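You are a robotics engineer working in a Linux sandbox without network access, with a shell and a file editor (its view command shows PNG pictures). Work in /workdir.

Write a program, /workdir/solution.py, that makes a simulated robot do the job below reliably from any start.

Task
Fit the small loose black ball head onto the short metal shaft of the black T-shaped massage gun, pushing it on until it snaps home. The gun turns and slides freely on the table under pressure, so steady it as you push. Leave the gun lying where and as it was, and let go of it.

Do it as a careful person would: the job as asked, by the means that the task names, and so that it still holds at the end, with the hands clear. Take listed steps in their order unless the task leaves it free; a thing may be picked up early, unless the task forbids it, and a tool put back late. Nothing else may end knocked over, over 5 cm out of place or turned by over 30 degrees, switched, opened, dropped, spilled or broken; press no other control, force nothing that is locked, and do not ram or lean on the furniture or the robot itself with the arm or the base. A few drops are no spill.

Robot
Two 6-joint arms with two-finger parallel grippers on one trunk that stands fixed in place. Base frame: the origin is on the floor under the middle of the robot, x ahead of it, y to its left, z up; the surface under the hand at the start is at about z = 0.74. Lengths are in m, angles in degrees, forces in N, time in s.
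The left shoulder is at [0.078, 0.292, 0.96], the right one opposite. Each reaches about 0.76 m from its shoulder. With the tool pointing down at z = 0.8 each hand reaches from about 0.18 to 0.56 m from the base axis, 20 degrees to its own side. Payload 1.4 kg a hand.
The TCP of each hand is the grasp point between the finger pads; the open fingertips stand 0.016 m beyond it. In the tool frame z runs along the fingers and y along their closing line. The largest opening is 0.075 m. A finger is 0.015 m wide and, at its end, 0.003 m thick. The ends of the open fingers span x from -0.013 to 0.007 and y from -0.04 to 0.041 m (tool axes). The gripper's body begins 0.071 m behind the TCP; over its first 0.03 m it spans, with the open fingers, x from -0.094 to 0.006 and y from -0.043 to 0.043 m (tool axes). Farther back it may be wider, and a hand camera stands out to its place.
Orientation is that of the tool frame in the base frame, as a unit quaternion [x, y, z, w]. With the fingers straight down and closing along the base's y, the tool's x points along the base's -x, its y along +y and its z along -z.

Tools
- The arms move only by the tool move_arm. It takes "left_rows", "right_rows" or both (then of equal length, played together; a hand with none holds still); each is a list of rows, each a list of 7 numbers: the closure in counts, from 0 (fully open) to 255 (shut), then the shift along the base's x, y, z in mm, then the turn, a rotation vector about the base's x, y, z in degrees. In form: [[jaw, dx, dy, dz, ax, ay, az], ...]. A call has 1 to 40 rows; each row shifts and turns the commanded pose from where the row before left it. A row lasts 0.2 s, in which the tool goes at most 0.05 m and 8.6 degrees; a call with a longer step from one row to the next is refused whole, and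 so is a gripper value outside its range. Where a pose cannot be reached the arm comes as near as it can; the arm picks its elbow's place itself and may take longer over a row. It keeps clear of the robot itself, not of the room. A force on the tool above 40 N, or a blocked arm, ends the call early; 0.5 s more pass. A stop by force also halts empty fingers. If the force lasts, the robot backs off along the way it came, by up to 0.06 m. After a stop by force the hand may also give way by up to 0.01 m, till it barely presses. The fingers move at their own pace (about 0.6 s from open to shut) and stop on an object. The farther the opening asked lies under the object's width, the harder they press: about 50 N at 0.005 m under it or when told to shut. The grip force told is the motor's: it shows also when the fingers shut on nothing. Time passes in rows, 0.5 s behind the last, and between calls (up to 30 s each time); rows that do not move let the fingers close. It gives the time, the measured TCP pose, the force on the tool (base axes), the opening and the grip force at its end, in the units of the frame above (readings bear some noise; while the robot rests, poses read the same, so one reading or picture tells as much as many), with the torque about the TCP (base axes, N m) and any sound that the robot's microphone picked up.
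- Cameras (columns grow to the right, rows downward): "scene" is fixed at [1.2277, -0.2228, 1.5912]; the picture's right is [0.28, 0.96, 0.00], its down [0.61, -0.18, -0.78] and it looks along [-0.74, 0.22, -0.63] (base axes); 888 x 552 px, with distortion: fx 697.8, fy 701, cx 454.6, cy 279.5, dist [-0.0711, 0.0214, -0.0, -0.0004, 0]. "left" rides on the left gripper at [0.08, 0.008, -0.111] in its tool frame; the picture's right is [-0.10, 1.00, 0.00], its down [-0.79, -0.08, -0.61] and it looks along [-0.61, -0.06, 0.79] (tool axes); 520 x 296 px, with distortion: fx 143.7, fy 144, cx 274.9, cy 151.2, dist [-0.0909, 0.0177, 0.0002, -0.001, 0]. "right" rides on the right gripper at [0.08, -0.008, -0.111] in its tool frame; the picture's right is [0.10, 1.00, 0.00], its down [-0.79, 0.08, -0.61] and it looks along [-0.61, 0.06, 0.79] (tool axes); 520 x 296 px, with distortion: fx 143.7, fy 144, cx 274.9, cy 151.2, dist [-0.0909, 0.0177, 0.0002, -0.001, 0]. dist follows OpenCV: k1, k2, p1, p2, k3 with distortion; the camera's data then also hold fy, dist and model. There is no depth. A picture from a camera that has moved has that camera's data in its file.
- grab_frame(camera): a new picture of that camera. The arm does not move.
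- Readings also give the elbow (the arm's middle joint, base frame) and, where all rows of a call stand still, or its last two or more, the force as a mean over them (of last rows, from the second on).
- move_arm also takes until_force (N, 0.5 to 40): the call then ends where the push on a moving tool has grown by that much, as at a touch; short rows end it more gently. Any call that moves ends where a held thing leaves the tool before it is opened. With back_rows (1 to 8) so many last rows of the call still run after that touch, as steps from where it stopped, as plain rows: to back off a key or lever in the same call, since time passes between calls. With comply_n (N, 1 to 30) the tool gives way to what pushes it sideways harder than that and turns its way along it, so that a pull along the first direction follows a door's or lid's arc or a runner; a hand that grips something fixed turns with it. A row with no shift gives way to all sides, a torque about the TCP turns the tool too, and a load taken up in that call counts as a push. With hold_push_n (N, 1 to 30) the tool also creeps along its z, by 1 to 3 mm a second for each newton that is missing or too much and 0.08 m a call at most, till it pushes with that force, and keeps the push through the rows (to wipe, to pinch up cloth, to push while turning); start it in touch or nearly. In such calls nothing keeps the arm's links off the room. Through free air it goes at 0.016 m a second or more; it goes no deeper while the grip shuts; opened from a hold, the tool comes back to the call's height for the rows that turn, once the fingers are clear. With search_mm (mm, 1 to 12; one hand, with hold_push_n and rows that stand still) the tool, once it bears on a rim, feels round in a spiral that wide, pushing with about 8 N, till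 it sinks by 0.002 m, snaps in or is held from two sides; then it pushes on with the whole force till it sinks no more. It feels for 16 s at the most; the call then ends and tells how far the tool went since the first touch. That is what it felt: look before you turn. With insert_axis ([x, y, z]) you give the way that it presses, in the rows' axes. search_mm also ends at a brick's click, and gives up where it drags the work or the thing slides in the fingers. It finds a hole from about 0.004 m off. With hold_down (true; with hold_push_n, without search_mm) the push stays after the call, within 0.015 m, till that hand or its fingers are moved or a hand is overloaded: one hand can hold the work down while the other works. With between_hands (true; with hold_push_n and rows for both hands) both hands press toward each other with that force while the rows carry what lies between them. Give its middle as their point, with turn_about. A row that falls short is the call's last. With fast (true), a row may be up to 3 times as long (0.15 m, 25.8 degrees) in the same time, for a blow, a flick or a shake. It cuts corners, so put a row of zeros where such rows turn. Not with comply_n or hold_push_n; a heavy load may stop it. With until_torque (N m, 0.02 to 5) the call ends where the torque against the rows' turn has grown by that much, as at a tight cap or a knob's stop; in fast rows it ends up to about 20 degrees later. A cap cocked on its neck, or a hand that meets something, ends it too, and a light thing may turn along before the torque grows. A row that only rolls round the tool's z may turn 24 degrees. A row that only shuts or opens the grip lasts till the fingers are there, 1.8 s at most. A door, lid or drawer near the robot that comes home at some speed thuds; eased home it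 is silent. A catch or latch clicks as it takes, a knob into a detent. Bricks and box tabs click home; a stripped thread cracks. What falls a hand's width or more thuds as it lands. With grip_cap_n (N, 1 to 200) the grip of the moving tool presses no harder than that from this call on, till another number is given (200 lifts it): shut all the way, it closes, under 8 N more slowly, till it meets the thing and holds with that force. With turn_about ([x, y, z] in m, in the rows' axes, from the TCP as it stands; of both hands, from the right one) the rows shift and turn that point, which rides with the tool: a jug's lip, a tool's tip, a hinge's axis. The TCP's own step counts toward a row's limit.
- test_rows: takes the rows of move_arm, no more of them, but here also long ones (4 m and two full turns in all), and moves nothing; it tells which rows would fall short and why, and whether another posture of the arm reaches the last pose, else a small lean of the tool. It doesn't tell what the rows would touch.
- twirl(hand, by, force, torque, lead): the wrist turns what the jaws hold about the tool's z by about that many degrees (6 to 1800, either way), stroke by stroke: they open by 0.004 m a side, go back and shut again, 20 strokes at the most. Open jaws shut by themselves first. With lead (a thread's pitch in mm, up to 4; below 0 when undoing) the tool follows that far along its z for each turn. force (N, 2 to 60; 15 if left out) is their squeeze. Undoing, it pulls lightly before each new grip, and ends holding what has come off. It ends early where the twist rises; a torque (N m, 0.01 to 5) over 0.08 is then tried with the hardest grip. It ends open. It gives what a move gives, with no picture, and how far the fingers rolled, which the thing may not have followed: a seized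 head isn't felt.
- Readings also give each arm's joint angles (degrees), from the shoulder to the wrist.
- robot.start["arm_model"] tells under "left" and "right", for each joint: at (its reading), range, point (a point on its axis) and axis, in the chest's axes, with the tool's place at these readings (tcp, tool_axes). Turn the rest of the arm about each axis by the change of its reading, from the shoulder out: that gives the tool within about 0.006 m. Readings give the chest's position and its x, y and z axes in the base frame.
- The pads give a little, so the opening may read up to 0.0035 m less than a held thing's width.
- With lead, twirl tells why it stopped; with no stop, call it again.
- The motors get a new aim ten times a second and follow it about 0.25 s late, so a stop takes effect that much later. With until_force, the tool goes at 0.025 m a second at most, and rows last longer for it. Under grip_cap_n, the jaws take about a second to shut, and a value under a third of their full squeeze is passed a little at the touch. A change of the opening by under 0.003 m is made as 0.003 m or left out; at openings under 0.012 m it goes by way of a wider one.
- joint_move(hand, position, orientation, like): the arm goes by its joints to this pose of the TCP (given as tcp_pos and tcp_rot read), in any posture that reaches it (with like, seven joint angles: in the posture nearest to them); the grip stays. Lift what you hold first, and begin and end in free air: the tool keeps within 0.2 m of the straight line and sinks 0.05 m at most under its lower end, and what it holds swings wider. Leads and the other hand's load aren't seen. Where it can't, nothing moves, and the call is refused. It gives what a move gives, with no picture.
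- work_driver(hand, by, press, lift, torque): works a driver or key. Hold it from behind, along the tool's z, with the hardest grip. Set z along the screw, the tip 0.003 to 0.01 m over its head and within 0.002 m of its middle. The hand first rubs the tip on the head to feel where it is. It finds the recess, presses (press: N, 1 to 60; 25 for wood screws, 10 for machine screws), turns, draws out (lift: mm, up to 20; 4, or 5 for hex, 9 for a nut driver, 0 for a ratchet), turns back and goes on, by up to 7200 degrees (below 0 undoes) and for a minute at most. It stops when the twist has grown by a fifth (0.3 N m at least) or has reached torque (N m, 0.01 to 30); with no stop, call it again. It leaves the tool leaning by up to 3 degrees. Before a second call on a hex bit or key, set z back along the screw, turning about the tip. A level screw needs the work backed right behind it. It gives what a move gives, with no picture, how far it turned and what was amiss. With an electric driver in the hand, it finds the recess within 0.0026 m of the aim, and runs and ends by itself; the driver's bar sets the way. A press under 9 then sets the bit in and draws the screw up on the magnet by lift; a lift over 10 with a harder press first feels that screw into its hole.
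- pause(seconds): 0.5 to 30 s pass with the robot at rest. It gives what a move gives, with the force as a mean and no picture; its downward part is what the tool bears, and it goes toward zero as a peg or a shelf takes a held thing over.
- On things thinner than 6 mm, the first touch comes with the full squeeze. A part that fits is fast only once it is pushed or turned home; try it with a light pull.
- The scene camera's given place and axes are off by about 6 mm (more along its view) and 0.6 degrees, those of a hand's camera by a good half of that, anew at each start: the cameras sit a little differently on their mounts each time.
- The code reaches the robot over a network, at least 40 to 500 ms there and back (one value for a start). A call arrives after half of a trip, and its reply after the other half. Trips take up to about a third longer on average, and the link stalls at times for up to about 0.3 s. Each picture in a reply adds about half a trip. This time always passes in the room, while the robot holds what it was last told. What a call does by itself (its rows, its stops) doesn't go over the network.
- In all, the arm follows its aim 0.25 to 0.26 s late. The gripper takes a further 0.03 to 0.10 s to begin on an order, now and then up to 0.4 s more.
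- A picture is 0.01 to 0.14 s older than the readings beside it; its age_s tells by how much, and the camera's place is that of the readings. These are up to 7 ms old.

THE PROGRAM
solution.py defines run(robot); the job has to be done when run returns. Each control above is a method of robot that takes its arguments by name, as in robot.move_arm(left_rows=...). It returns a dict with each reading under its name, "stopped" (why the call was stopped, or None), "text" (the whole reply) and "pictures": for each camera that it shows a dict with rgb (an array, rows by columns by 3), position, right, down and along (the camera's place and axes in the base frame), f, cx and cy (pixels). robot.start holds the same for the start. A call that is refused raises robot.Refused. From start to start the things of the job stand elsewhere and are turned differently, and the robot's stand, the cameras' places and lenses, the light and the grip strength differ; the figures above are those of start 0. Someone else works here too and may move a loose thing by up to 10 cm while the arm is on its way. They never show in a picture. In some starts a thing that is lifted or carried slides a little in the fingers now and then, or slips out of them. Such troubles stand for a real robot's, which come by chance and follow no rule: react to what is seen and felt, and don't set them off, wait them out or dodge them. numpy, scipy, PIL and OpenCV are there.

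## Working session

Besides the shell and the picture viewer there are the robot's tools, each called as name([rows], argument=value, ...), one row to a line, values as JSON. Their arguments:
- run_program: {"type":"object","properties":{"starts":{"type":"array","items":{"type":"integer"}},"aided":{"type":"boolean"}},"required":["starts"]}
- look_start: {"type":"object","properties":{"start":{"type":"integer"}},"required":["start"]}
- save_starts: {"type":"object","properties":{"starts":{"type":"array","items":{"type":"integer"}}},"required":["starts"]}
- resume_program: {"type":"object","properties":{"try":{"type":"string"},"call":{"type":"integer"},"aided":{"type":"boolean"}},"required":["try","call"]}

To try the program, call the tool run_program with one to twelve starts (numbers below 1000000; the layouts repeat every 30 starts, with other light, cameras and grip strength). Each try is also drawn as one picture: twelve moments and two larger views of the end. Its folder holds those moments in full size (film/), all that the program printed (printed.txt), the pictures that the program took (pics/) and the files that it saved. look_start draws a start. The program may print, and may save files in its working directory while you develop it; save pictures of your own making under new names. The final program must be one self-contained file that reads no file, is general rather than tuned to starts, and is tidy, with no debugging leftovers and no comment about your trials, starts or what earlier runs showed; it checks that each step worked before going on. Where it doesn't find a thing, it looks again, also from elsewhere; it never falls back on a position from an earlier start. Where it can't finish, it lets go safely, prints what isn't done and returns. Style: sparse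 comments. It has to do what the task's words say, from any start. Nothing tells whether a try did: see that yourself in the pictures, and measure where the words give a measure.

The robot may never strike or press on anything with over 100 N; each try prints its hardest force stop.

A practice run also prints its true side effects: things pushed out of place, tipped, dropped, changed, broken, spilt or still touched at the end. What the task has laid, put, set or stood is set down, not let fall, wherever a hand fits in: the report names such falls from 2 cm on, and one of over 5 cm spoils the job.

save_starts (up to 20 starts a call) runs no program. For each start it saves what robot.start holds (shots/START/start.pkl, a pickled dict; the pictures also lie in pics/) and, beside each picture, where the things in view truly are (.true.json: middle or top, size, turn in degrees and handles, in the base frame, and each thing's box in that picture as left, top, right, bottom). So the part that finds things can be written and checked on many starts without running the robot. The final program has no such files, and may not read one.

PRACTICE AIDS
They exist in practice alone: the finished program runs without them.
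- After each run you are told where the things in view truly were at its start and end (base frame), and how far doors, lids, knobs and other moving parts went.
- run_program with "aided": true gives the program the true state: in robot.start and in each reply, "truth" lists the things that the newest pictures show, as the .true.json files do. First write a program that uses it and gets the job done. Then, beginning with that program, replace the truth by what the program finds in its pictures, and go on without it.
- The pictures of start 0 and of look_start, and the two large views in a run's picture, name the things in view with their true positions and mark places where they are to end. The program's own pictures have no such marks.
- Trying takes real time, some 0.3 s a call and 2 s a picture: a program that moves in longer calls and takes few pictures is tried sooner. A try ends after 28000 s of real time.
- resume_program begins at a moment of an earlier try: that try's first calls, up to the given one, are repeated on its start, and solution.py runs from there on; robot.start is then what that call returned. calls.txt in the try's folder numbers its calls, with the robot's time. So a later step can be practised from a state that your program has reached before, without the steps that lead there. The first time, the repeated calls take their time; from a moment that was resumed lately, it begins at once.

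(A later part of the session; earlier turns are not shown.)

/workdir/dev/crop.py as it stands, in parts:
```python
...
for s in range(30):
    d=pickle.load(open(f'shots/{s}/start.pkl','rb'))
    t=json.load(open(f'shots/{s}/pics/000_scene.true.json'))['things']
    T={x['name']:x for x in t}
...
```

View /workdir/dev/balls.png

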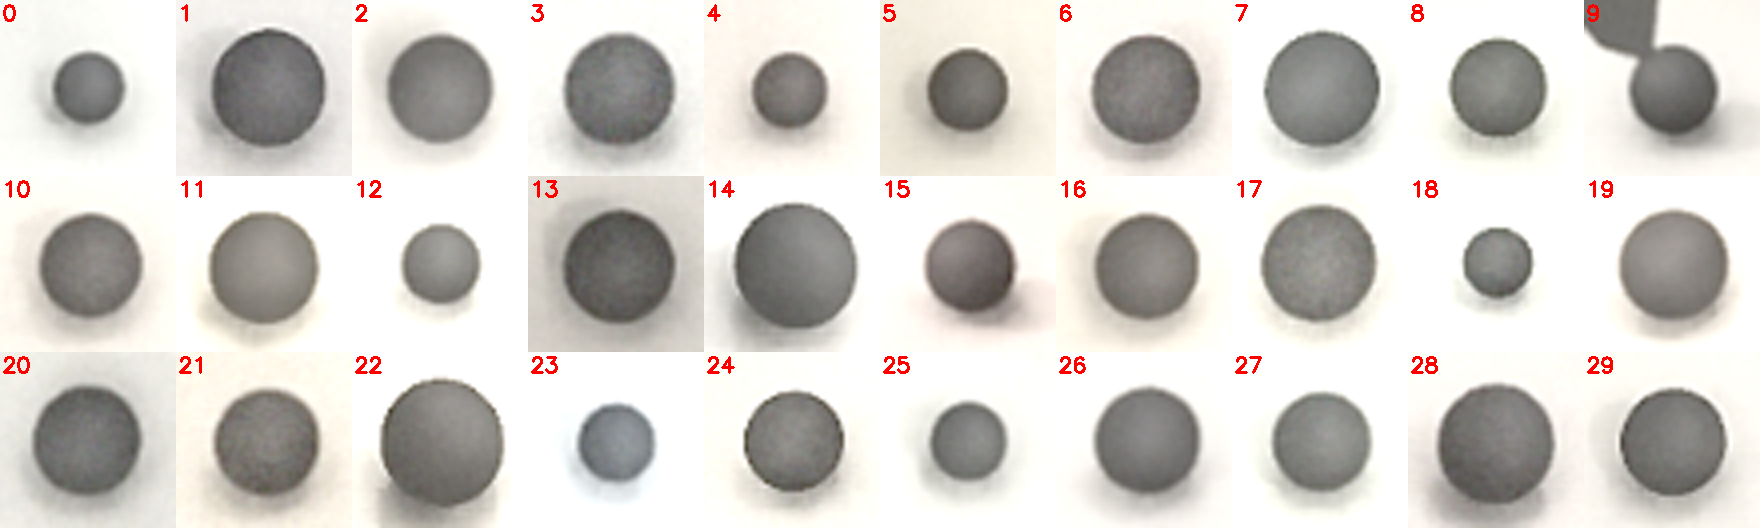

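View /workdir/dev/guns.png

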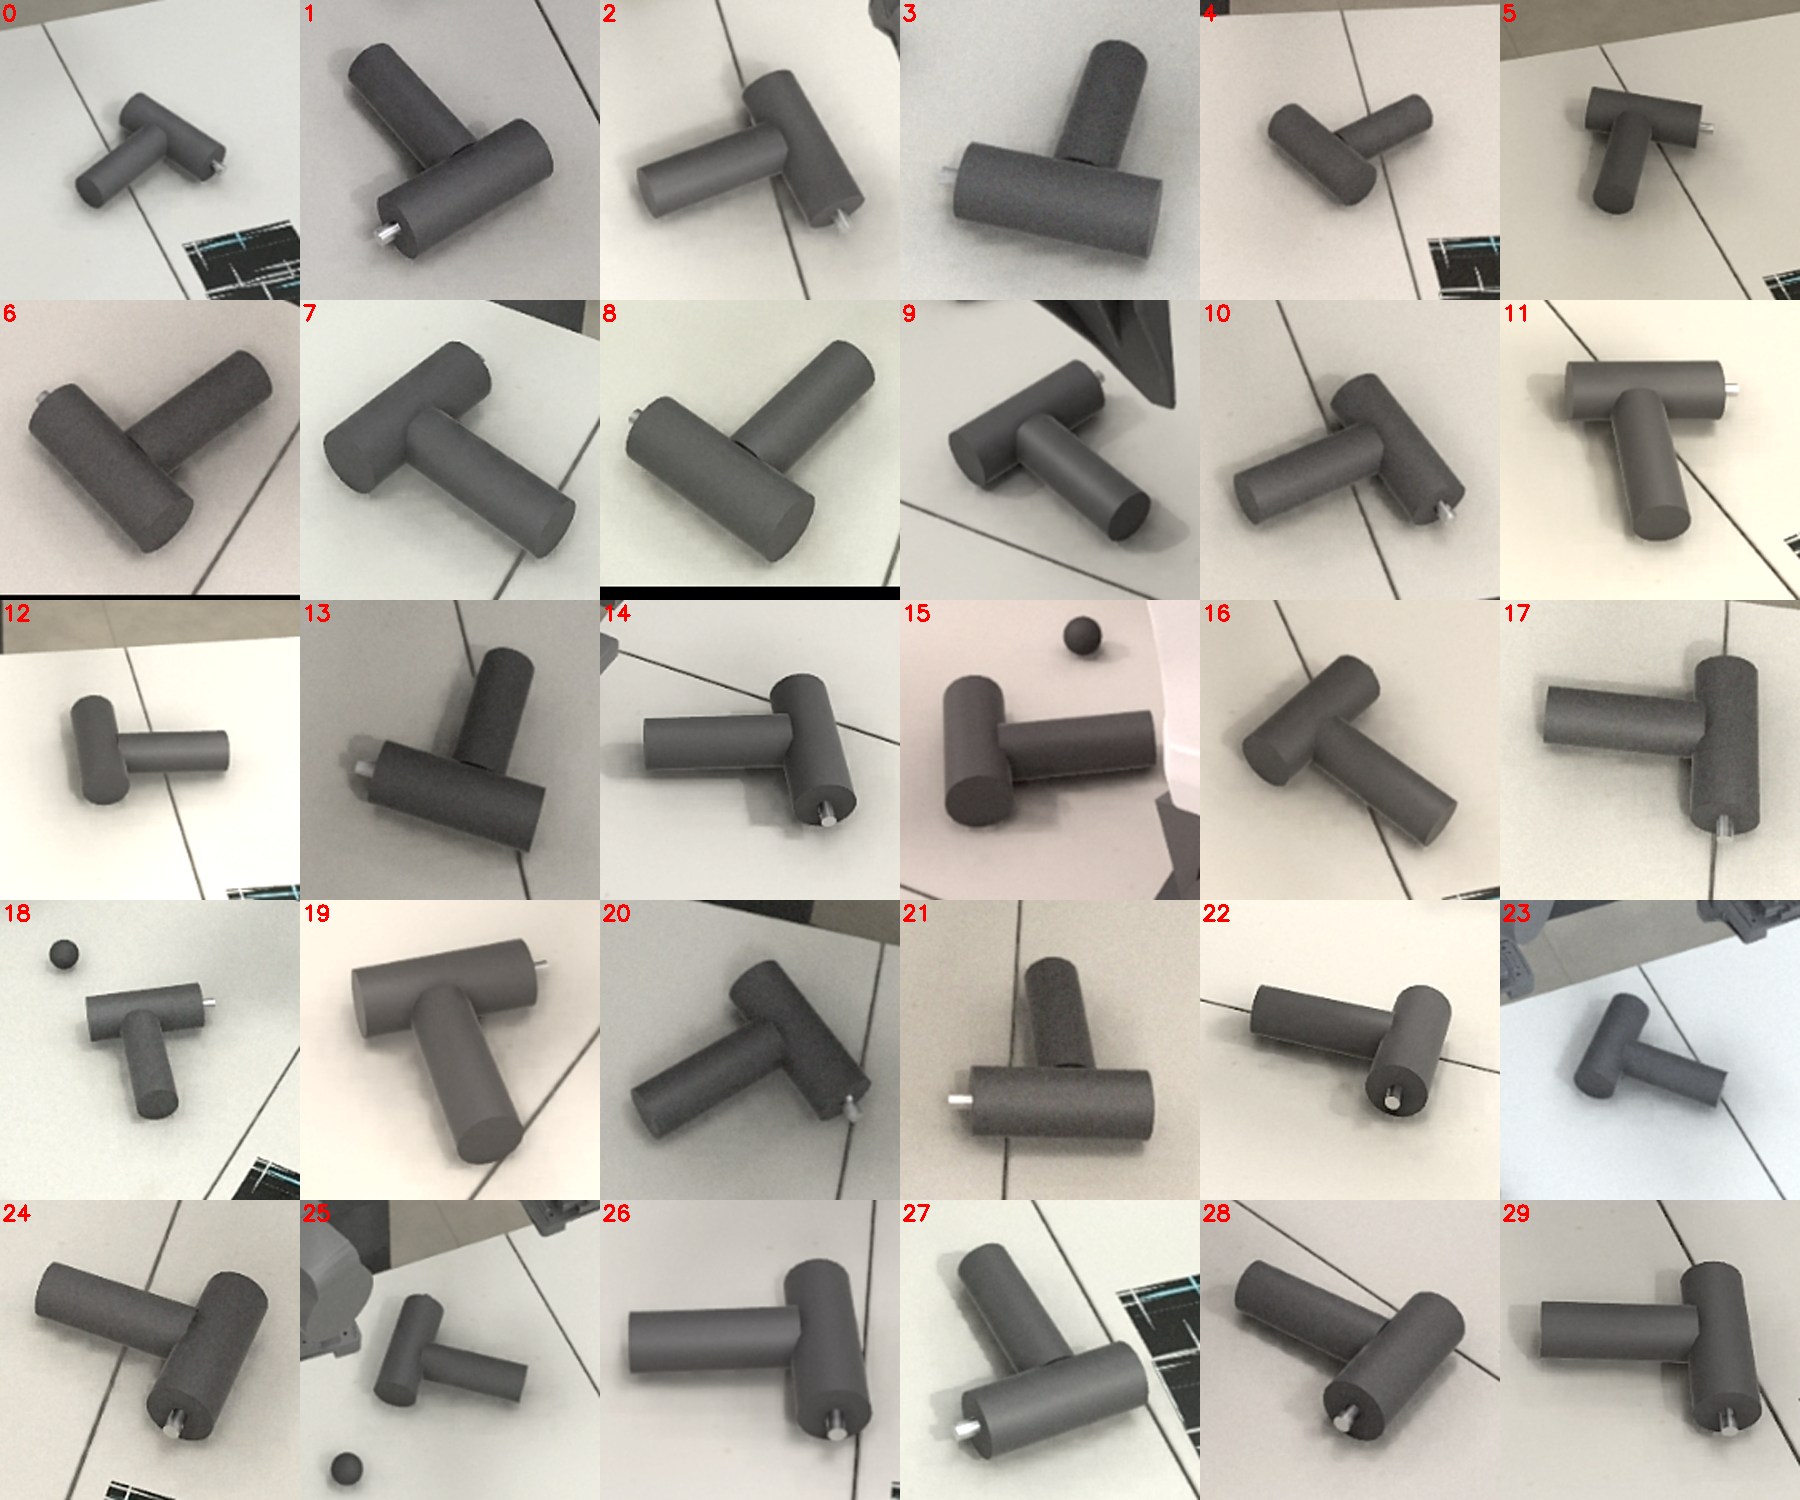

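look_start(start=22)

```text
clock: 0.0
left_tcp_pos: [0.3431, 0.1992, 0.9383]
left_tcp_rot: [0.0, 1.0, 0.001, 0.006]
left_wrist_force: [0.1, 0.9, 0.0]
left_ft_torque: [-0.01, -0.02, -0.02]
left_finger_gap: 0.0749
left_grasp_force: 0.1
left_joint angles: [17.3, 15.4, 0.0, 96.4, 67.6, 90.3, 17.3]
left_elbow: [0.1459, 0.273, 1.2149]
right_tcp_pos: [0.324, -0.0857, 0.939]
right_tcp_rot: [-0.002, 1.0, -0.001, 0.005]
right_wrist_force: [0.7, 0.0, -0.3]
right_ft_torque: [0.01, 0.04, -0.03]
right_finger_gap: 0.0749
right_grasp_force: 0.0
right_joint angles: [35.0, 22.8, 0.0, 86.4, 70.4, 90.4, 34.9]
right_elbow: [0.1598, -0.2299, 1.203]
chest position: [-0.0, -0.0001, 0.9601]
chest axes: [[1.0, -0.0002, 0.0], [0.0002, 1.0, 0.0], [0.0, 0.0, 1.0]]
pictures: runs/003_start22/pics/000_scene.png, runs/003_start22/pics/000_right.png, runs/003_start22/pics/000_left.png
```

```bash
cd /workdir; cat > solution.py <<'E'
import numpy as np, os, sys, time
from scipy.spatial.transform import Rotation as Ro

def pose(r,h): return np.array(r[h+'_tcp_pos']), Ro.from_quat(r[h+'_tcp_rot'])
def rows(p0,R0,p1,R1,jaw,step=0.025,ang=6,tail=0):
    d=(p1-p0); w=(R1*R0.inv()).as_rotvec(degrees=True)
    n=int(max(1,np.ceil(np.linalg.norm(d)/step),np.ceil(np.linalg.norm(w)/ang)))
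    return [[jaw,*(d*1000/n),*(w/n)]]*n+[[jaw,0,0,0,0,0,0]]*tail
def run(robot):
    print(os.getcwd(), os.listdir('.'), sys.argv)
    r=robot.start
    print([m for m in dir(robot) if not m.startswith('_')])
    print(r.keys()); print(r['truth'])
    ball=np.array([t for t in r['truth'] if t['name']=='ball head'][0]['centre'])
    down=Ro.from_quat([0,1,0,0])
    def go(h,p,R,jaw,**k):
        nonlocal r
        p0,R0=pose(r,h)
        r=robot.move_arm(**{h+'_rows':rows(p0,R0,p,R,jaw,**k)})
        p1,R1=pose(r,h)
        print(r['clock'],'err',np.round((p1-p)*1000,1),np.round((R1*R.inv()).as_rotvec(degrees=True),1),r['stopped'],list(r['pictures']))
    go('right',ball+[0,0,0.08],down,0)
    print(r['text']); print(r.keys())
    go('right',ball+[0,0,0.08],down,0)
    go('right',ball+[0,0,0.08],down,0)
    for i in range(2):
        r=robot.move_arm(right_rows=[[0,0,0,0,0,0,0]]); print(pose(r,'right')[0])
    g=robot.grab_frame(camera='right'); print(g.keys(), g['text'])
    go('right',ball+[0,0,0.008],down,0,step=0.01)
    robot.grab_frame(camera='right'); robot.grab_frame(camera='scene')
    r=robot.move_arm(right_rows=[[255,0,0,0,0,0,0]]); print(r['text'])
    robot.grab_frame(camera='right'); robot.grab_frame(camera='scene')
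    go('right',ball+[0,0,0.15],down,255)
    print(r['text'])
    R=Ro.from_rotvec([0,-100,0],degrees=True)*down
    go('right',np.array([0.62,-0.15,1.1]),R,255)
    print(r['text'])
    g=robot.grab_frame(camera='scene'); print(g.get('truth'))
    robot.grab_frame(camera='right');robot.grab_frame(camera='left')
    R=Ro.from_rotvec([0,-135,0],degrees=True)*down
    go('right',np.array([0.6,-0.15,1.15]),R,255)
    g=robot.grab_frame(camera='scene'); print(g.get('truth'))
    t=robot.test_rows(right_rows=[[255,300,0,0,0,0,0]]); print(t)
E
```

```text
(no output)
```

run_program(starts=[26], aided=true)

```text
start 26: the program ran to its end; ended at 17 s after 20 calls; force stops 0; side effects: gun head is still touched; picture: runs/004_start26/film.png
truly, at the start (base frame, m): massage gun middle [0.496, 0.076, 0.76], turned 10.0 degrees; ball head middle [0.42, -0.11, 0.755], turned -90.0 degrees; flask cup middle [0.608, -0.365, 0.972], turned -70.0 degrees; mate cup middle [0.608, -0.267, 0.788], turned -90.0 degrees; vacuum flask middle [0.608, -0.365, 0.857], turned -70.0 degrees; phone middle [0.697, -0.12, 0.79], turned -130.0 degrees
truly, at the end (base frame, m): massage gun middle [0.496, 0.076, 0.76], turned 10.0 degrees; ball head middle [0.628, -0.149, 1.136], turned -88.0 degrees; flask cup middle [0.608, -0.365, 0.972], turned -70.0 degrees; phone middle [0.697, -0.12, 0.79], turned -130.0 degrees; vacuum flask middle [0.608, -0.365, 0.857], turned -70.0 degrees; mate cup middle [0.608, -0.267, 0.788], turned -90.0 degrees; carton lid middle [0.783, -0.188, 0.795], turned to -0.0 degrees (shut 0.0, open 170.0); instruction leaflet middle [0.846, -0.286, 0.794], its own corners [[0.881, -0.159, 0.804], [0.728, -0.344, 0.806],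 [0.813, -0.413, 0.8], [0.963, -0.228, 0.779]], 100% lying open; black case middle [0.745, -0.366, 0.767], turned -130.0 degrees; loose steel tube middle [0.779, 0.003, 0.745], turned -90.0 degrees
truly, parts that move: carton lid turns from 0 (shut) to 170 (open) degrees: -0 at the start, -0 to -0 on the way, -0 at the end
, [0.813, -0.413, 0.8]], 'top_z': 0.806, 'own_corners': [[0.881, -0.159, 0.804], [0.728, -0.344, 0.806], [0.813, -0.413, 0.8], [0.963, -0.228, 0.779]], 'lies_open': 1.0}, {'name': 'black case', 'centre': [0.745, -0.366, 0.767], 'size': [0.1, 0.15, 0.055], 'yaw': -130.0, 'tilt': 0, 'foot_top_z': [0.74, 0.795]}, {'name': 'loose steel tube', 'centre': [0.779, 0.003, 0.745], 'size': [0.01, 0.01, 0.158], 'yaw': -90.0, 'tilt': 90, 'foot_top_z': [0.74, 0.75]}]
{'stopped': None, 'text': "right hand would fall short: row 1 (row 1: the arm can't take that pose from this posture; short by 0.116 m and 0.0 degrees; no clear posture reaches the last pose from here)", 'right hand would fall short': "row 1 (row 1: the arm can't take that pose from this posture; short by 0.116 m and 0.0 degrees; no clear posture reaches the last pose from here)", 'truth': [{'name': 'massage gun', 'centre': [0.496, 0.076, 0.76], 'size': [0.118, 0.136, 0.042], 'yaw': 10.0, 'tilt': 1, 'foot_top_z': [0.737, 0.782]}, {'name': 'ball head', 'centre': [0.628, -0.149, 1.136], 'size': [0.03, 0.03, 0.03], 'yaw': -88.0, 'tilt': 124, 'foot_top_z': [1.114, 1.157]}, {'name': 'flask cup', 'centre': [0.608, -0.365, 0.972], 'size': [0.073, 0.071, 0.066], 'yaw': -70.0, 'tilt': 0, 'foot_top_z': [0.939, 1.005]}, {'name': 'phone', 'centre': [0.697, -0.12, 0.79], 'size': [0.078, 0.165, 0.01], 'yaw': -130.0, 'tilt': 34, 'foot_top_z': [0.74, 0.84]}, {'name': 'vacuum flask', 'centre': [0.608, -0.365, 0.857],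 'size': [0.076, 0.076, 0.235], 'yaw': -70.0, 'tilt': 0, 'foot_top_z': [0.74, 0.975]}, {'name': 'mate cup', 'centre': [0.608, -0.267, 0.788], 'size': [0.088, 0.088, 0.097], 'yaw': -90.0, 'tilt': 0, 'foot_top_z': [0.74, 0.837]}, {'name': 'carton lid', 'centre': [0.783, -0.188, 0.795], 'moves': 'turns', 'axis': [0.64, 0.77, 0.0], 'pivot': [0.854, -0.246, 0.795], 'now': -0.0, 'shut_open': [0.0, 170.0]}, {'name': 'instruction leaflet', 'centre': [0.846, -0.286, 0.794], 'corners': [[0.963, -0.228, 0.779], [0.881, -0.159, 0.804], [0.728, -0.344, 0.806], [0.813, -0.413, 0.8]], 'top_z': 0.806, 'own_corners': [[0.881, -0.159, 0.804], [0.728, -0.344, 0.806], [0.813, -0.413, 0.8], [0.963, -0.228, 0.779]], 'lies_open': 1.0}, {'name': 'black case', 'centre': [0.745, -0.366, 0.767], 'size': [0.1, 0.15, 0.055], 'yaw': -130.0, 'tilt': 0, 'foot_top_z': [0.74, 0.795]}, {'name': 'loose steel tube', 'centre': [0.779, 0.003, 0.745], 'size': [0.01, 0.01, 0.158], 'yaw': -90.0, 'tilt': 90, 'foot_top_z': [0.74, 0.75]}], 'pictures': {}}
```

```bash
cd /workdir; cut -c1-700 runs/004_start26/printed.txt; ls -R runs/004_start26; cat runs/004_start26/calls.txt | cut -c1-200
```

```text
['Refused', 'start']
dict_keys(['stopped', 'text', 'clock', 'left_tcp_pos', 'left_tcp_rot', 'left_wrist_force', 'left_ft_torque', 'left_finger_gap', 'left_grasp_force', 'left_joint angles', 'left_elbow', 'right_tcp_pos', 'right_tcp_rot', 'right_wrist_force', 'right_ft_torque', 'right_finger_gap', 'right_grasp_force', 'right_joint angles', 'right_elbow', 'chest position', 'chest axes', 'truth', 'pictures', 'arm_model'])
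[{'name': 'massage gun', 'centre': [0.496, 0.076, 0.76], 'size': [0.118, 0.136, 0.042], 'yaw': 10.0, 'tilt': 1, 'foot_top_z': [0.737, 0.782]}, {'name': 'ball head', 'centre': [0.42, -0.11, 0.755], 'size': [0.03, 0.03, 0.03], 'yaw': -90.0, 'tilt': 0, 'foot_top_z': [0.74, 0.77]}, {'name': 'flask cup', 'centre': [0.608, -0.365, 0.972], 'size': [0.073, 0.071, 0.066], 'yaw': -70.0, 'tilt': 0, 'foot_top_z': [0.939, 1.005]}, {'name': 'mate cup', 'centre': [0.608, -0.267, 0.788], 'size': [0.088, 0.088, 0.097], 'yaw': -90.0, 'tilt': 0, 'foot_top_z': [0.74, 0.837]}, {'name': 'vacuum flask', 'centre': [0.608, -0.365, 0.857], 'size': [0.076, 0.076, 0.235], 'yaw': -70.0, 'tilt': 0, 'foot_top_z': [0.74, 0
2.4 err [-3.5 -1.   2.1] [-0.2 -0.2  0. ] None []
clock: 2.4
left_tcp_pos: [0.2858, 0.1721, 0.9876]
left_tcp_rot: [0.001, 1.0, 0.0, 0.001]
left_wrist_force: [0.8, 0.2, 0.6]
left_ft_torque: [0.02, 0.01, 0.01]
left_finger_gap: 0.075
left_grasp_force: 0.0
left_joint angles: [25.4, 5.6, 0.0, 96.9, 77.4, 90.0, 25.2]
left_elbow: [0.1011, 0.2802, 1.2231]
right_tcp_pos: [0.4165, -0.111, 0.8371]
right_tcp_rot: [0.0, 1.0, -0.002, 0.002]
right_wrist_force: [-5.7, -2.9, -0.2]
right_ft_torque: [-0.07, 0.04, -0.04]
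right_finger_gap: 0.075
right_grasp_force: 0.0
right_joint angles: [25.4, 43.4, 0.0, 77.5, 59.0, 90.3, 25.4]
right_elbow: [0.242, -0.2139, 1.1518]
right joints allow a turn about the tool's z of: [90.0, -150.0]
chest position: [-0.0, -0.0001, 0.96]
chest axes: [[1.0, 0.0, 0.0], [0.0, 1.0, 0.0], [0.0, 0.0, 1.0]]
dict_keys(['stopped', 'text', 'clock', 'left_tcp_pos', 'left_tcp_rot', 'left_wrist_force', 'left_ft_torque', 'left_finger_gap', 'left_grasp_force', 'left_joint angles', 'left_elbow', 'right_tcp_pos', 'right_tcp_rot', 'right_wrist_force', 'right_ft_torque', 'right_finger_gap', 'right_grasp_force', 'right_joint angles', 'right_elbow', "right joints allow a turn about the tool's z of", 'chest position', 'chest axes', 'truth', 'pictures'])
3.1 err [ 2.8  0.7 -0.8] [ 0.2 -0.1 -0.1] None []
3.9 err [ 2.2  0.5 -1.3] [ 0.1  0.  -0.1] None []
[ 0.422  -0.1096  0.8336]
[ 0.422  -0.1096  0.8336]
dict_keys(['stopped', 'text', 'taken', 'truth', 'pictures']) taken
7.7 err [0.4 0.8 5.6] [ 0.3 -0.5 -0.1] None []
clock: 9.5
left_tcp_pos: [0.2859, 0.1721, 0.9876]
left_tcp_rot: [0.001, 1.0, 0.0, 0.001]
left_wrist_force: [-1.1, -0.6, -0.2]
left_mean force: [0.08, 0.12, 0.08]
left_ft_torque: [-0.04, -0.01, 0.01]
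left_finger_gap: 0.075
left_grasp_force: 0.1
left_joint angles: [25.4, 5.6, 0.0, 96.9, 77.4, 90.0, 25.2]
left_elbow: [0.1011, 0.2802, 1.2231]
right_tcp_pos: [0.4194, -0.1096, 0.7659]
right_tcp_rot: [-0.002, 1.0, 0.002, 0.002]
right_wrist_force: [-0.6, 0.7, 0.8]
right_mean force: [-0.96, -0.42, 1.46]
right_ft_torque: [-0.01, -0.02, 0.01]
right_finger_gap: 0.0252
right_grasp_force: 55.0
right_joint angles: [25.2, 50.6, 0.0, 81.9, 47.3, 89.9, 25.0]
right_elbow: [0.2629, -0.205, 1.128]
right joints allow a turn about the tool's z of: [90.0, -150.0]
chest position: [-0.0, -0.0001, 0.96]
chest axes: [[1.0, 0.0, 0.0], [0.0, 1.0, 0.0], [0.0, 0.0, 1.0]]
11.5 err [ -2.7  -0.7 -11.2] [-0.6  1.5  0.5] None []
clock: 11.5
left_tcp_pos: [0.2859, 0.1722, 0.9876]
left_tcp_rot: [0.001, 1.0, 0.0, 0.001]
left_wrist_force: [-0.9, 0.1, 0.0]
left_ft_torque: [-0.01, -0.04, 0.02]
left_finger_gap: 0.075
left_grasp_force: 0.0
left_joint angles: [25.4, 5.6, 0.0, 96.9, 77.4, 90.0, 25.2]
left_elbow: [0.1011, 0.2802, 1.2231]
right_tcp_pos: [0.4173, -0.1107, 0.8938]
right_tcp_rot: [-0.004, 1.0, -0.005, -0.013]
right_wrist_force: [-5.4, -3.5, -2.8]
right_ft_torque: [0.03, -0.07, 0.05]
right_finger_gap: 0.0252
right_grasp_force: 55.2
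right_joint angles: [25.3, 42.7, 0.0, 65.8, 73.0, 90.0, 24.9]
right_elbow: [0.2401, -0.2151, 1.1538]
right joints allow a turn about the tool's z of: [90.0, -150.0]
chest position: [-0.0, -0.0001, 0.96]
chest axes: [[1.0, 0.0, 0.0], [0.0, 1.0, 0.0], [0.0, 0.0, 1.0]]
15.4 err [-1.4 -0.4  4.5] [ 0.4 -0.1  0.4] None []
clock: 15.4
left_tcp_pos: [0.2859, 0.1721, 0.9876]
left_tcp_rot: [0.001, 1.0, 0.0, 0.001]
left_wrist_force: [-0.8, 0.4, -0.6]
left_ft_torque: [0.0, -0.03, 0.03]
left_finger_gap: 0.075
left_grasp_force: 0.0
left_joint angles: [25.4, 5.6, 0.0, 96.9, 77.4, 90.0, 25.2]
left_elbow: [0.1011, 0.2802, 1.2231]
right_tcp_pos: [0.6186, -0.1504, 1.1045]
right_tcp_rot: [0.0, 0.642, 0.005, 0.767]
right_wrist_force: [-4.0, -1.3, 1.3]
right_ft_torque: [0.01, 0.09, -0.01]
right_finger_gap: 0.0252
right_grasp_force: 54.8
right_joint angles: [20.9, 20.3, 0.0, 107.5, -48.6, 110.2, -3.4]
right_elbow: [0.1638, -0.2599, 1.208]
right joints allow a turn about the tool's z of: [120.0, -110.0]
chest position: [-0.0, -0.0001, 0.96]
chest axes: [[1.0, 0.0, 0.0], [0.0, 1.0, 0.0], [0.0, 0.0, 1.0]]
[{'name': 'massage gun', 'centre': [0.496, 0.076, 0.76], 'size': [0.118, 0.136, 0.042], 'yaw': 10.0, 'tilt': 1, 'foot_top_z': [0.737, 0.782]}, {'name': 'ball head', 'centre': [0.636, -0.148, 1.095], 'size': [0.03, 0.03, 0.03], 'yaw': -86.0, 'tilt': 99, 'foot_top_z': [1.078, 1.113]}, {'name': 'flask cup', 'centre': [0.608, -0.365, 0.972], 'size': [0.073, 0.071, 0.066], 'yaw': -70.0, 'tilt': 0, 'foot_top_z': [0.939, 1.005]}, {'name': 'phone', 'centre': [0.697, -0.12, 0.79], 'size': [0.078, 0.165, 0.01], 'yaw': -130.0, 'tilt': 34, 'foot_top_z': [0.74, 0.84]}, {'name': 'mate cup', 'centre': [0.608, -0.267, 0.788], 'size': [0.088, 0.088, 0.097], 'yaw': -90.0, 'tilt': 0, 'foot_top_z': [0.74, 0.837
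17.2 err [  7.6  -1.3 -10.8] [ 0.3 10.5  0. ] None []
[{'name': 'massage gun', 'centre': [0.496, 0.076, 0.76], 'size': [0.118, 0.136, 0.042], 'yaw': 10.0, 'tilt': 1, 'foot_top_z': [0.737, 0.782]}, {'name': 'ball head', 'centre': [0.628, -0.149, 1.136], 'size': [0.03, 0.03, 0.03], 'yaw': -88.0, 'tilt': 124, 'foot_top_z': [1.114, 1.157]}, {'name': 'flask cup', 'centre': [0.608, -0.365, 0.972], 'size': [0.073, 0.071, 0.066], 'yaw': -70.0, 'tilt': 0, 'foot_top_z': [0.939, 1.005]}, {'name': 'phone', 'centre': [0.697, -0.12, 0.79], 'size': [0.078, 0.165, 0.01], 'yaw': -130.0, 'tilt': 34, 'foot_top_z': [0.74, 0.84]}, {'name': 'vacuum flask', 'centre': [0.608, -0.365, 0.857], 'size': [0.076, 0.076, 0.235], 'yaw': -70.0, 'tilt': 0, 'foot_top_z': [0.74, 
{'stopped': None, 'text': "right hand would fall short: row 1 (row 1: the arm can't take that pose from this posture; short by 0.116 m and 0.0 degrees; no clear posture reaches the last pose from here)", 'right hand would fall short': "row 1 (row 1: the arm can't take that pose from this posture; short by 0.116 m and 0.0 degrees; no clear posture reaches the last pose from here)", 'truth': [{'name': 'massage gun', 'centre': [0.496, 0.076, 0.76], 'size': [0.118, 0.136, 0.042], 'yaw': 10.0, 'tilt': 1, 'foot_top_z': [0.737, 0.782]}, {'name': 'ball head', 'centre': [0.628, -0.149, 1.136], 'size': [0.03, 0.03, 0.03], 'yaw': -88.0, 'tilt': 124, 'foot_top_z': [1.114, 1.157]}, {'name': 'flask cup', 
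runs/004_start26:
calls.txt
film
film.png
pics
printed.txt
solution.py

runs/004_start26/film:
00_0s.png
01_5s.png
02_5s.png
03_8s.png
04_10s.png
05_10s.png
06_15s.png
07_15s.png
08_15s.png
09_17s.png
10_17s.png
11_17s.png

runs/004_start26/pics:
000_left.json
000_left.png
000_right.json
000_right.png
000_scene.json
000_scene.png
007_right.json
007_right.png
009_right.json
009_right.png
010_scene.json
010_scene.png
012_right.json
012_right.png
013_scene.json
013_scene.png
017_scene.json
017_scene.png
018_right.json
018_right.png
019_left.json
019_left.png
021_scene.json
021_scene.png
1 2.4 s move_arm
2 3.1 s move_arm
3 3.9 s move_arm
4 4.7 s move_arm
5 5.4 s move_arm
6 5.5 s grab_frame
7 7.7 s move_arm
8 7.7 s grab_frame
9 7.8 s grab_frame
10 9.5 s move_arm
11 9.6 s grab_frame
12 9.7 s grab_frame
13 11.5 s move_arm
14 15.4 s move_arm
15 15.5 s grab_frame
16 15.6 s grab_frame
17 15.7 s grab_frame
18 17.2 s move_arm
19 17.3 s grab_frame
20 17.4 s test_rows
```

View /workdir/runs/004_start26/film.png

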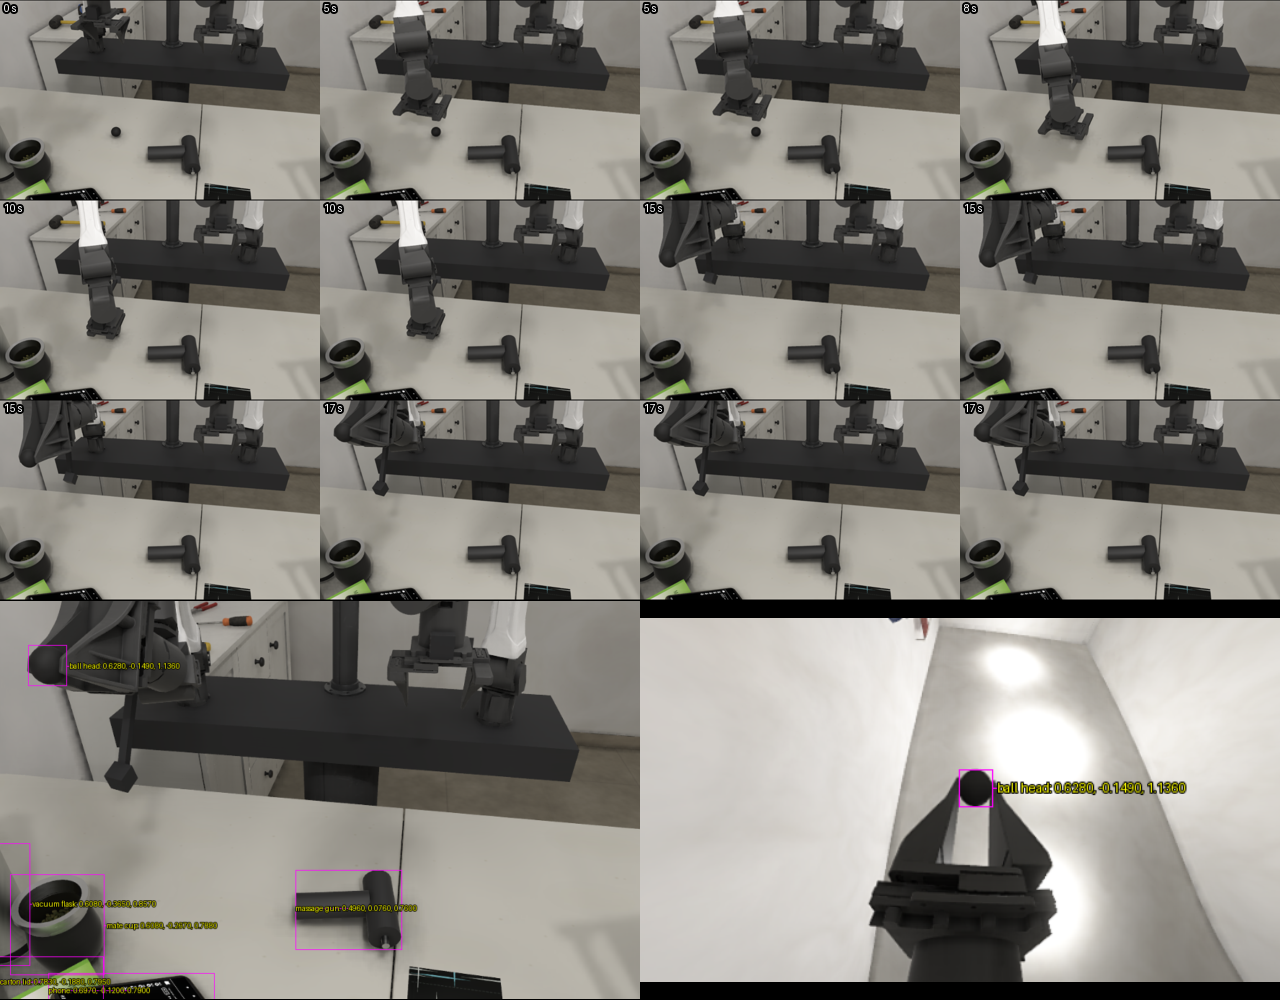

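```bash
cd /workdir; python3 - <<'E'
import cv2, numpy as np
d='runs/004_start26/pics/'
def g(im): return np.clip((im/255.)**0.6*400,0,255).astype(np.uint8)
a=g(cv2.imread(d+'017_scene.png')[0:300,0:300]); b=g(cv2.imread(d+'021_scene.png')[0:300,0:300])
top=np.hstack([cv2.resize(x,(780,780),interpolation=cv2.INTER_CUBIC) for x in (a,b)])
bot=np.hstack([cv2.imread(d+n) for n in ('007_right.png','009_right.png','012_right.png')])
cv2.imwrite('dev/v.png',np.vstack([top,bot]))
E
```

```text
(no output)
```

View /workdir/dev/v.png

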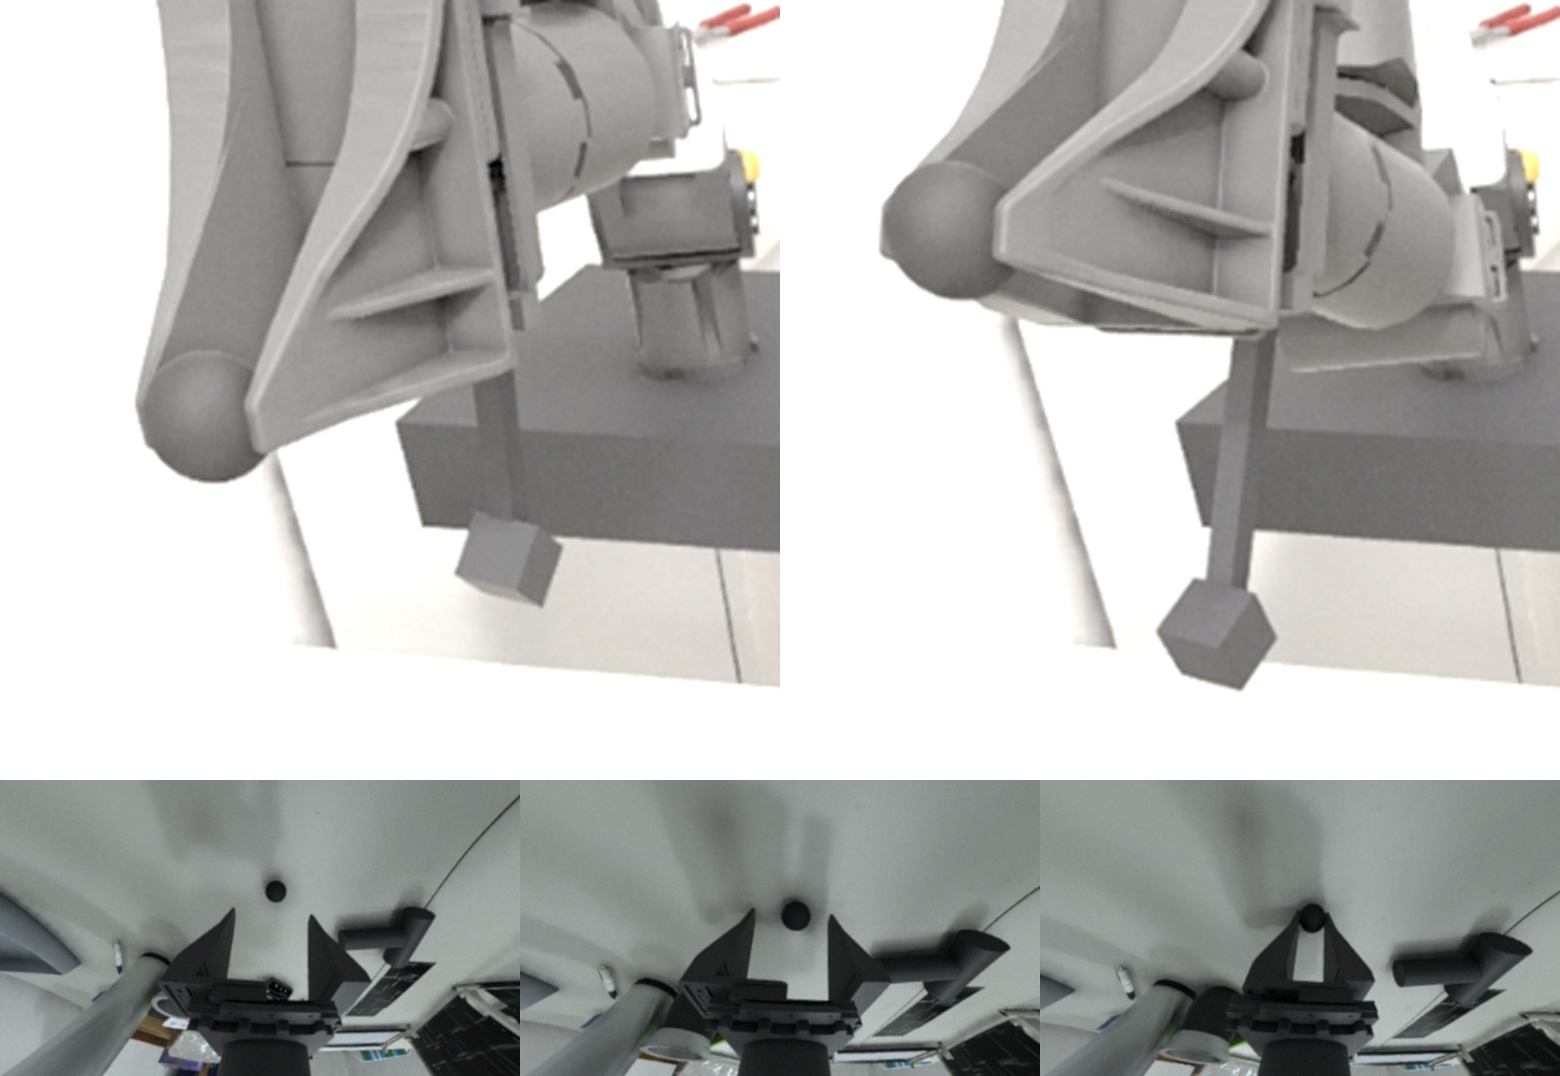

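```bash
cd /workdir; cat > dev/vis0.py <<'E'
import numpy as np, cv2
from scipy.spatial.transform import Rotation as Ro
from scipy.ndimage import map_coordinates

def unit(v): return v/np.linalg.norm(v,axis=-1,keepdims=True)
class Cam:
    def __init__(s,p):
        s.rgb=np.asarray(p['rgb']); s.g=s.rgb.astype(np.float32).mean(2)
        s.t=np.array(p['position'],float)
        M=np.array([p['right'],p['down'],p['along']],float).T
        u,_,v=np.linalg.svd(M); s.R=u@v
        s.f=np.array([p['f'],p.get('fy',p['f'])]); s.c=np.array([p['cx'],p['cy']]); s.d=np.array(p.get('dist',[0]*5),float)
    def pix(s,P):
        x=P[...,0]/P[...,2]; y=P[...,1]/P[...,2]; r=x*x+y*y; k1,k2,p1,p2,k3=s.d
        k=1+r*(k1+r*(k2+r*k3))
        return np.stack([x*k+2*p1*x*y+p2*(r+2*x*x), y*k+p1*(r+2*y*y)+2*p2*x*y],-1)*s.f+s.c
    def proj(s,P): return s.pix((P-s.t)@s.R)

def hits(e,P,cyl):
    a,b,r=cyl; L=np.linalg.norm(b-a); u=(b-a)/L
    d=P-e; o=e-a
    dp=d-np.outer(d@u,u); op=o-(o@u)*u
    A=(dp*dp).sum(1); B=dp@op; C=op@op-r*r
    D=B*B-A*C; sq=np.sqrt(np.maximum(D,0))
    t0=(-B-sq)/A; t1=(-B+sq)/A
    du=d@u; du=np.where(abs(du)<1e-9,1e-9,du)
    s0=-(o@u)/du; s1=(L-o@u)/du
    return (D>0)&(np.maximum(t0,np.minimum(s0,s1))<np.minimum(t1,np.maximum(s0,s1)))

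def outline(e,cyl,n=24,m=40):
    a,b,r=cyl; L=np.linalg.norm(b-a); u=(b-a)/L
    o=e-a; op=o-(o@u)*u; D=np.linalg.norm(op); v=op/D; w=np.cross(u,v)
    c=min(r/D,1); sn=np.sqrt(1-c*c); P=[];N=[]
    for sg in(1,-1):
        nn=c*v+sg*sn*w
        P.append(a+np.outer((np.arange(n)+.5)/n*L,u)+r*nn); N.append(np.tile(nn,(n,1)))
    th=(np.arange(m)+.5)/m*2*np.pi; rad=np.outer(np.cos(th),v)+np.outer(np.sin(th),w); tan=np.cross(u,rad)
    for cen,out in((a,-u),(b,u)):
        p=cen+r*rad; nn=unit(np.cross(tan,p-e)); nn*=np.sign((nn*(p-(a+b)/2)).sum(1))[:,None]
        P.append(p);N.append(nn)
    return np.vstack(P),np.vstack(N)

def edges(cam,uv,n,reach):
    k=np.arange(-reach-3,reach+3.01,.25)
    q=uv[:,None]+n[:,None]*k[None,:,None]
    pr=map_coordinates(cam.g,[q[...,1],q[...,0]],order=1,mode='nearest')
    gr=pr[:,8:]-pr[:,:-8]; kk=k[4:-4]
    gr[:,:8]=0; gr[:,-8:]=0
    i=gr.argmax(1)+4; ar=np.arange(len(uv))
    lo=pr[ar,np.clip(i-8,0,len(k)-1)]; hi=pr[ar,np.clip(i+8,0,len(k)-1)]
    win=pr[ar[:,None],np.clip(i[:,None]+np.arange(-8,9),0,len(k)-1)]
    fr=np.clip((win-lo[:,None])/np.maximum(hi-lo,1)[:,None],-.2,1.2)
    off=k[i]+2-np.trapezoid(fr,dx=.25,axis=1)
    return off,lo,hi
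E
cat > dev/fitgun.py <<'E'
import sys; sys.path.insert(0,'dev')
from vis0 import *
import pickle,json
from scipy.optimize import least_squares
# shape: Lb,Rb,xh,Lh,Rh,ang,bias
def cyls(sh):
    Lb,Rb,xh,Lh,Rh,ang=sh[:6]
    d=np.array([np.sin(ang),-np.cos(ang),0]); o=np.array([-xh,0,0])
    return [(np.array([-Lb,0,0.]),np.zeros(3),Rb),(o+d*0.015,o+d*Lh,Rh)]
def RT(p): return Ro.from_euler('xyz',[p[3],0,p[2]]).as_matrix(), np.array([p[0],p[1],p[4]])
def pts(cam,p,sh):
    R,t=RT(p); e=(cam.t-t)@R; cs=cyls(sh)
    o=[outline(e,c) for c in cs]; P=np.vstack([x[0] for x in o]);N=np.vstack([x[1] for x in o])
    return P,N,e,cs,R,t
sh=np.array([.105,.021,.06,.115,.018,0,0]); data=[]
for s in range(30):
    d=pickle.load(open(f'shots/{s}/start.pkl','rb')); cam=Cam(d['pictures']['scene'])
    g=[x for x in json.load(open(f'shots/{s}/pics/000_scene.true.json'))['things'] if x['name']=='massage gun'][0]
    y=np.radians(g['yaw']); c=np.array(g['centre'])+Ro.from_euler('z',y).apply([.046,.047,0])
    p=np.array([c[0],c[1],y,0.02,0.761])
    l,tp,r,b=g['box']
    data.append([cam,p,g])
def obs(cam,p,sh,reach):
    P,N,e,cs,R,t=pts(cam,p,sh)
    ok=~np.any([hits(e,P+N*k,c) for c in cs for k in(.0004,.004)],0)
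    uv=cam.proj(P@R.T+t); n=unit(cam.proj((P+N*1e-3)@R.T+t)-uv)
    off,lo,hi=edges(cam,uv,n,reach); ok&=(hi>1.6*lo)
    return ok,uv+n*off[:,None],n
def res(cam,p,sh,o):
    P,N,e,cs,R,t=pts(cam,p,sh); ok,q,n=o
    return (((cam.proj(P@R.T+t)-q)*n).sum(1))[ok]
out=[]
for D in data:
    cam,p,g=D; s2=sh.copy()
    for reach in(14,10,6,4,3):
        o=obs(cam,p,s2,reach)
        f=lambda x:res(cam,np.r_[x,p[3:]],s2,o)
        p[:3]=least_squares(f,p[:3],loss='soft_l1',x_scale=[.001,.001,.01]).x
    for reach in(4,3,2,2):
        o=obs(cam,p,s2,reach)
        f=lambda x:res(cam,np.r_[x[:3],p[3:]],x[3:],o)
        r=least_squares(f,np.r_[p[:3],s2[:6]],loss='cauchy',f_scale=.3,x_scale=[.001,.001,.01]+[.001]*5+[.01]); p[:3]=r.x[:3]; s2=r.x[3:]
    R,t=RT(p); cc=(np.array(g['centre'])-t)@R
    print(np.round(s2[:5]*1000,1),np.round(np.degrees(s2[5]),1),'rms',np.round(np.median(abs(r.fun)),2),len(r.fun),'dyaw',np.round((np.degrees(p[2])-g['yaw']+180)%360-180,1),np.round(cc*1000))
    out.append(np.r_[s2,cc])
print(np.median(out,0))
E
python3 dev/fitgun.py
```

```text
[104.9  20.5  60.8 115.7  18. ] 0.8 rms 0.05 124 dyaw -0.3 [-47. -56.   0.]
[106.3  20.7  60.7 115.7  18.2] 0.1 rms 0.1 119 dyaw 0.0 [-48. -39.  -0.]
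[104.9  20.5  59.8 114.9  18.1] -0.3 rms 0.07 111 dyaw -0.1 [-54. -47.  -0.]
[105.9  20.5  60.7 115.1  18.1] 0.1 rms 0.11 136 dyaw -0.1 [-47. -50.  -0.]
[105.   20.4  59.7 113.7  17.9] -0.8 rms 0.08 128 dyaw 0.8 [-32. -61.   0.]
[106.6  20.9  60.7 119.4  18.1] 0.1 rms 0.11 129 dyaw -0.2 [-49. -64.   0.]
[105.3  20.3  59.9 114.7  17.8] -0.1 rms 0.09 133 dyaw 0.1 [-51. -41.  -0.]
[107.6  21.1  61.4 118.1  18.3] -0.5 rms 0.08 143 dyaw 0.0 [-58. -61.   0.]
[107.7  21.   61.4 117.   18.5] -0.0 rms 0.09 146 dyaw -0.8 [-44. -48.  -0.]
[104.7  20.4  59.4 115.2  17.9] 0.2 rms 0.05 121 dyaw 0.2 [-30. -47.  -0.]
[103.9  20.3  59.8 113.9  17.7] -0.1 rms 0.1 113 dyaw 0.0 [-53. -53.   0.]
[107.8  21.   61.9 118.9  18.8] -0.8 rms 0.07 104 dyaw 0.6 [-66. -60.   0.]
[106.2  20.4  60.2 115.   18. ] -0.1 rms 0.08 129 dyaw 0.2 [-49. -62.   0.]
[107.   20.7  61.5 117.4  18.3] 0.6 rms 0.11 158 dyaw 0.1 [-52. -37.  -0.]
[104.7  20.5  55.1 113.9  21.4] -0.0 rms 0.1 121 dyaw 0.1 [-41. -39.  -0.]
[105.8  20.7  68.4 113.7  23.3] 0.2 rms 0.09 131 dyaw 0.7 [-53. -49.  -0.]
[104.9  20.5  59.7 115.   18.1] 0.1 rms 0.06 123 dyaw 0.0 [-35. -53.   0.]
[106.6  20.7  61.1 116.1  18.1] 0.2 rms 0.1 119 dyaw 0.7 [-36. -49.  -0.]
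[104.8  20.5  59.6 115.8  18. ] -0.4 rms 0.09 134 dyaw 0.1 [-50. -45.  -0.]
[106.4  20.6  60.6 117.2  18.1] 0.2 rms 0.13 130 dyaw -0.4 [-45. -47.  -0.]
[104.8  20.4  60.1 114.9  17.9] 0.1 rms 0.09 138 dyaw 0.7 [-44. -44.  -0.]
[104.3  20.3  59.4 115.2  18. ] 0.6 rms 0.11 112 dyaw -1.5 [-48. -30.  -0.]
[105.   20.7  60.7 115.   18. ] 0.2 rms 0.06 119 dyaw 0.2 [-49. -36.  -0.]
[104.7  20.3  59.3 113.   17.8] -0.2 rms 0.06 138 dyaw 0.3 [-51. -41.  -0.]
[104.7  20.5  60.3 114.6  17.9] -0.1 rms 0.1 138 dyaw 0.3 [-44. -38.  -0.]
[104.9  20.3  59.7 113.6  17.9] -0.5 rms 0.07 143 dyaw -0.4 [-56. -51.   0.]
[109.4  21.2  63.2 118.6  18.3] 0.7 rms 0.07 119 dyaw 0.8 [-33. -42.  -0.]
[107.2  20.9  61.1 117.   18.4] -0.3 rms 0.07 123 dyaw 0.1 [-43. -50.   0.]
[106.6  20.7  61.4 115.7  18.1] 0.1 rms 0.07 103 dyaw 0.6 [-44. -39.  -0.]
[104.6  20.6  60.3 114.6  17.9] 0.3 rms 0.08 127 dyaw -0.5 [-54. -55.   0.]
[ 1.05141718e-01  2.05320389e-02  6.04550544e-02  1.15142072e-01
  1.80884920e-02  9.59779752e-04 -4.81846790e-02 -4.77620804e-02
 -4.48310390e-05]
```

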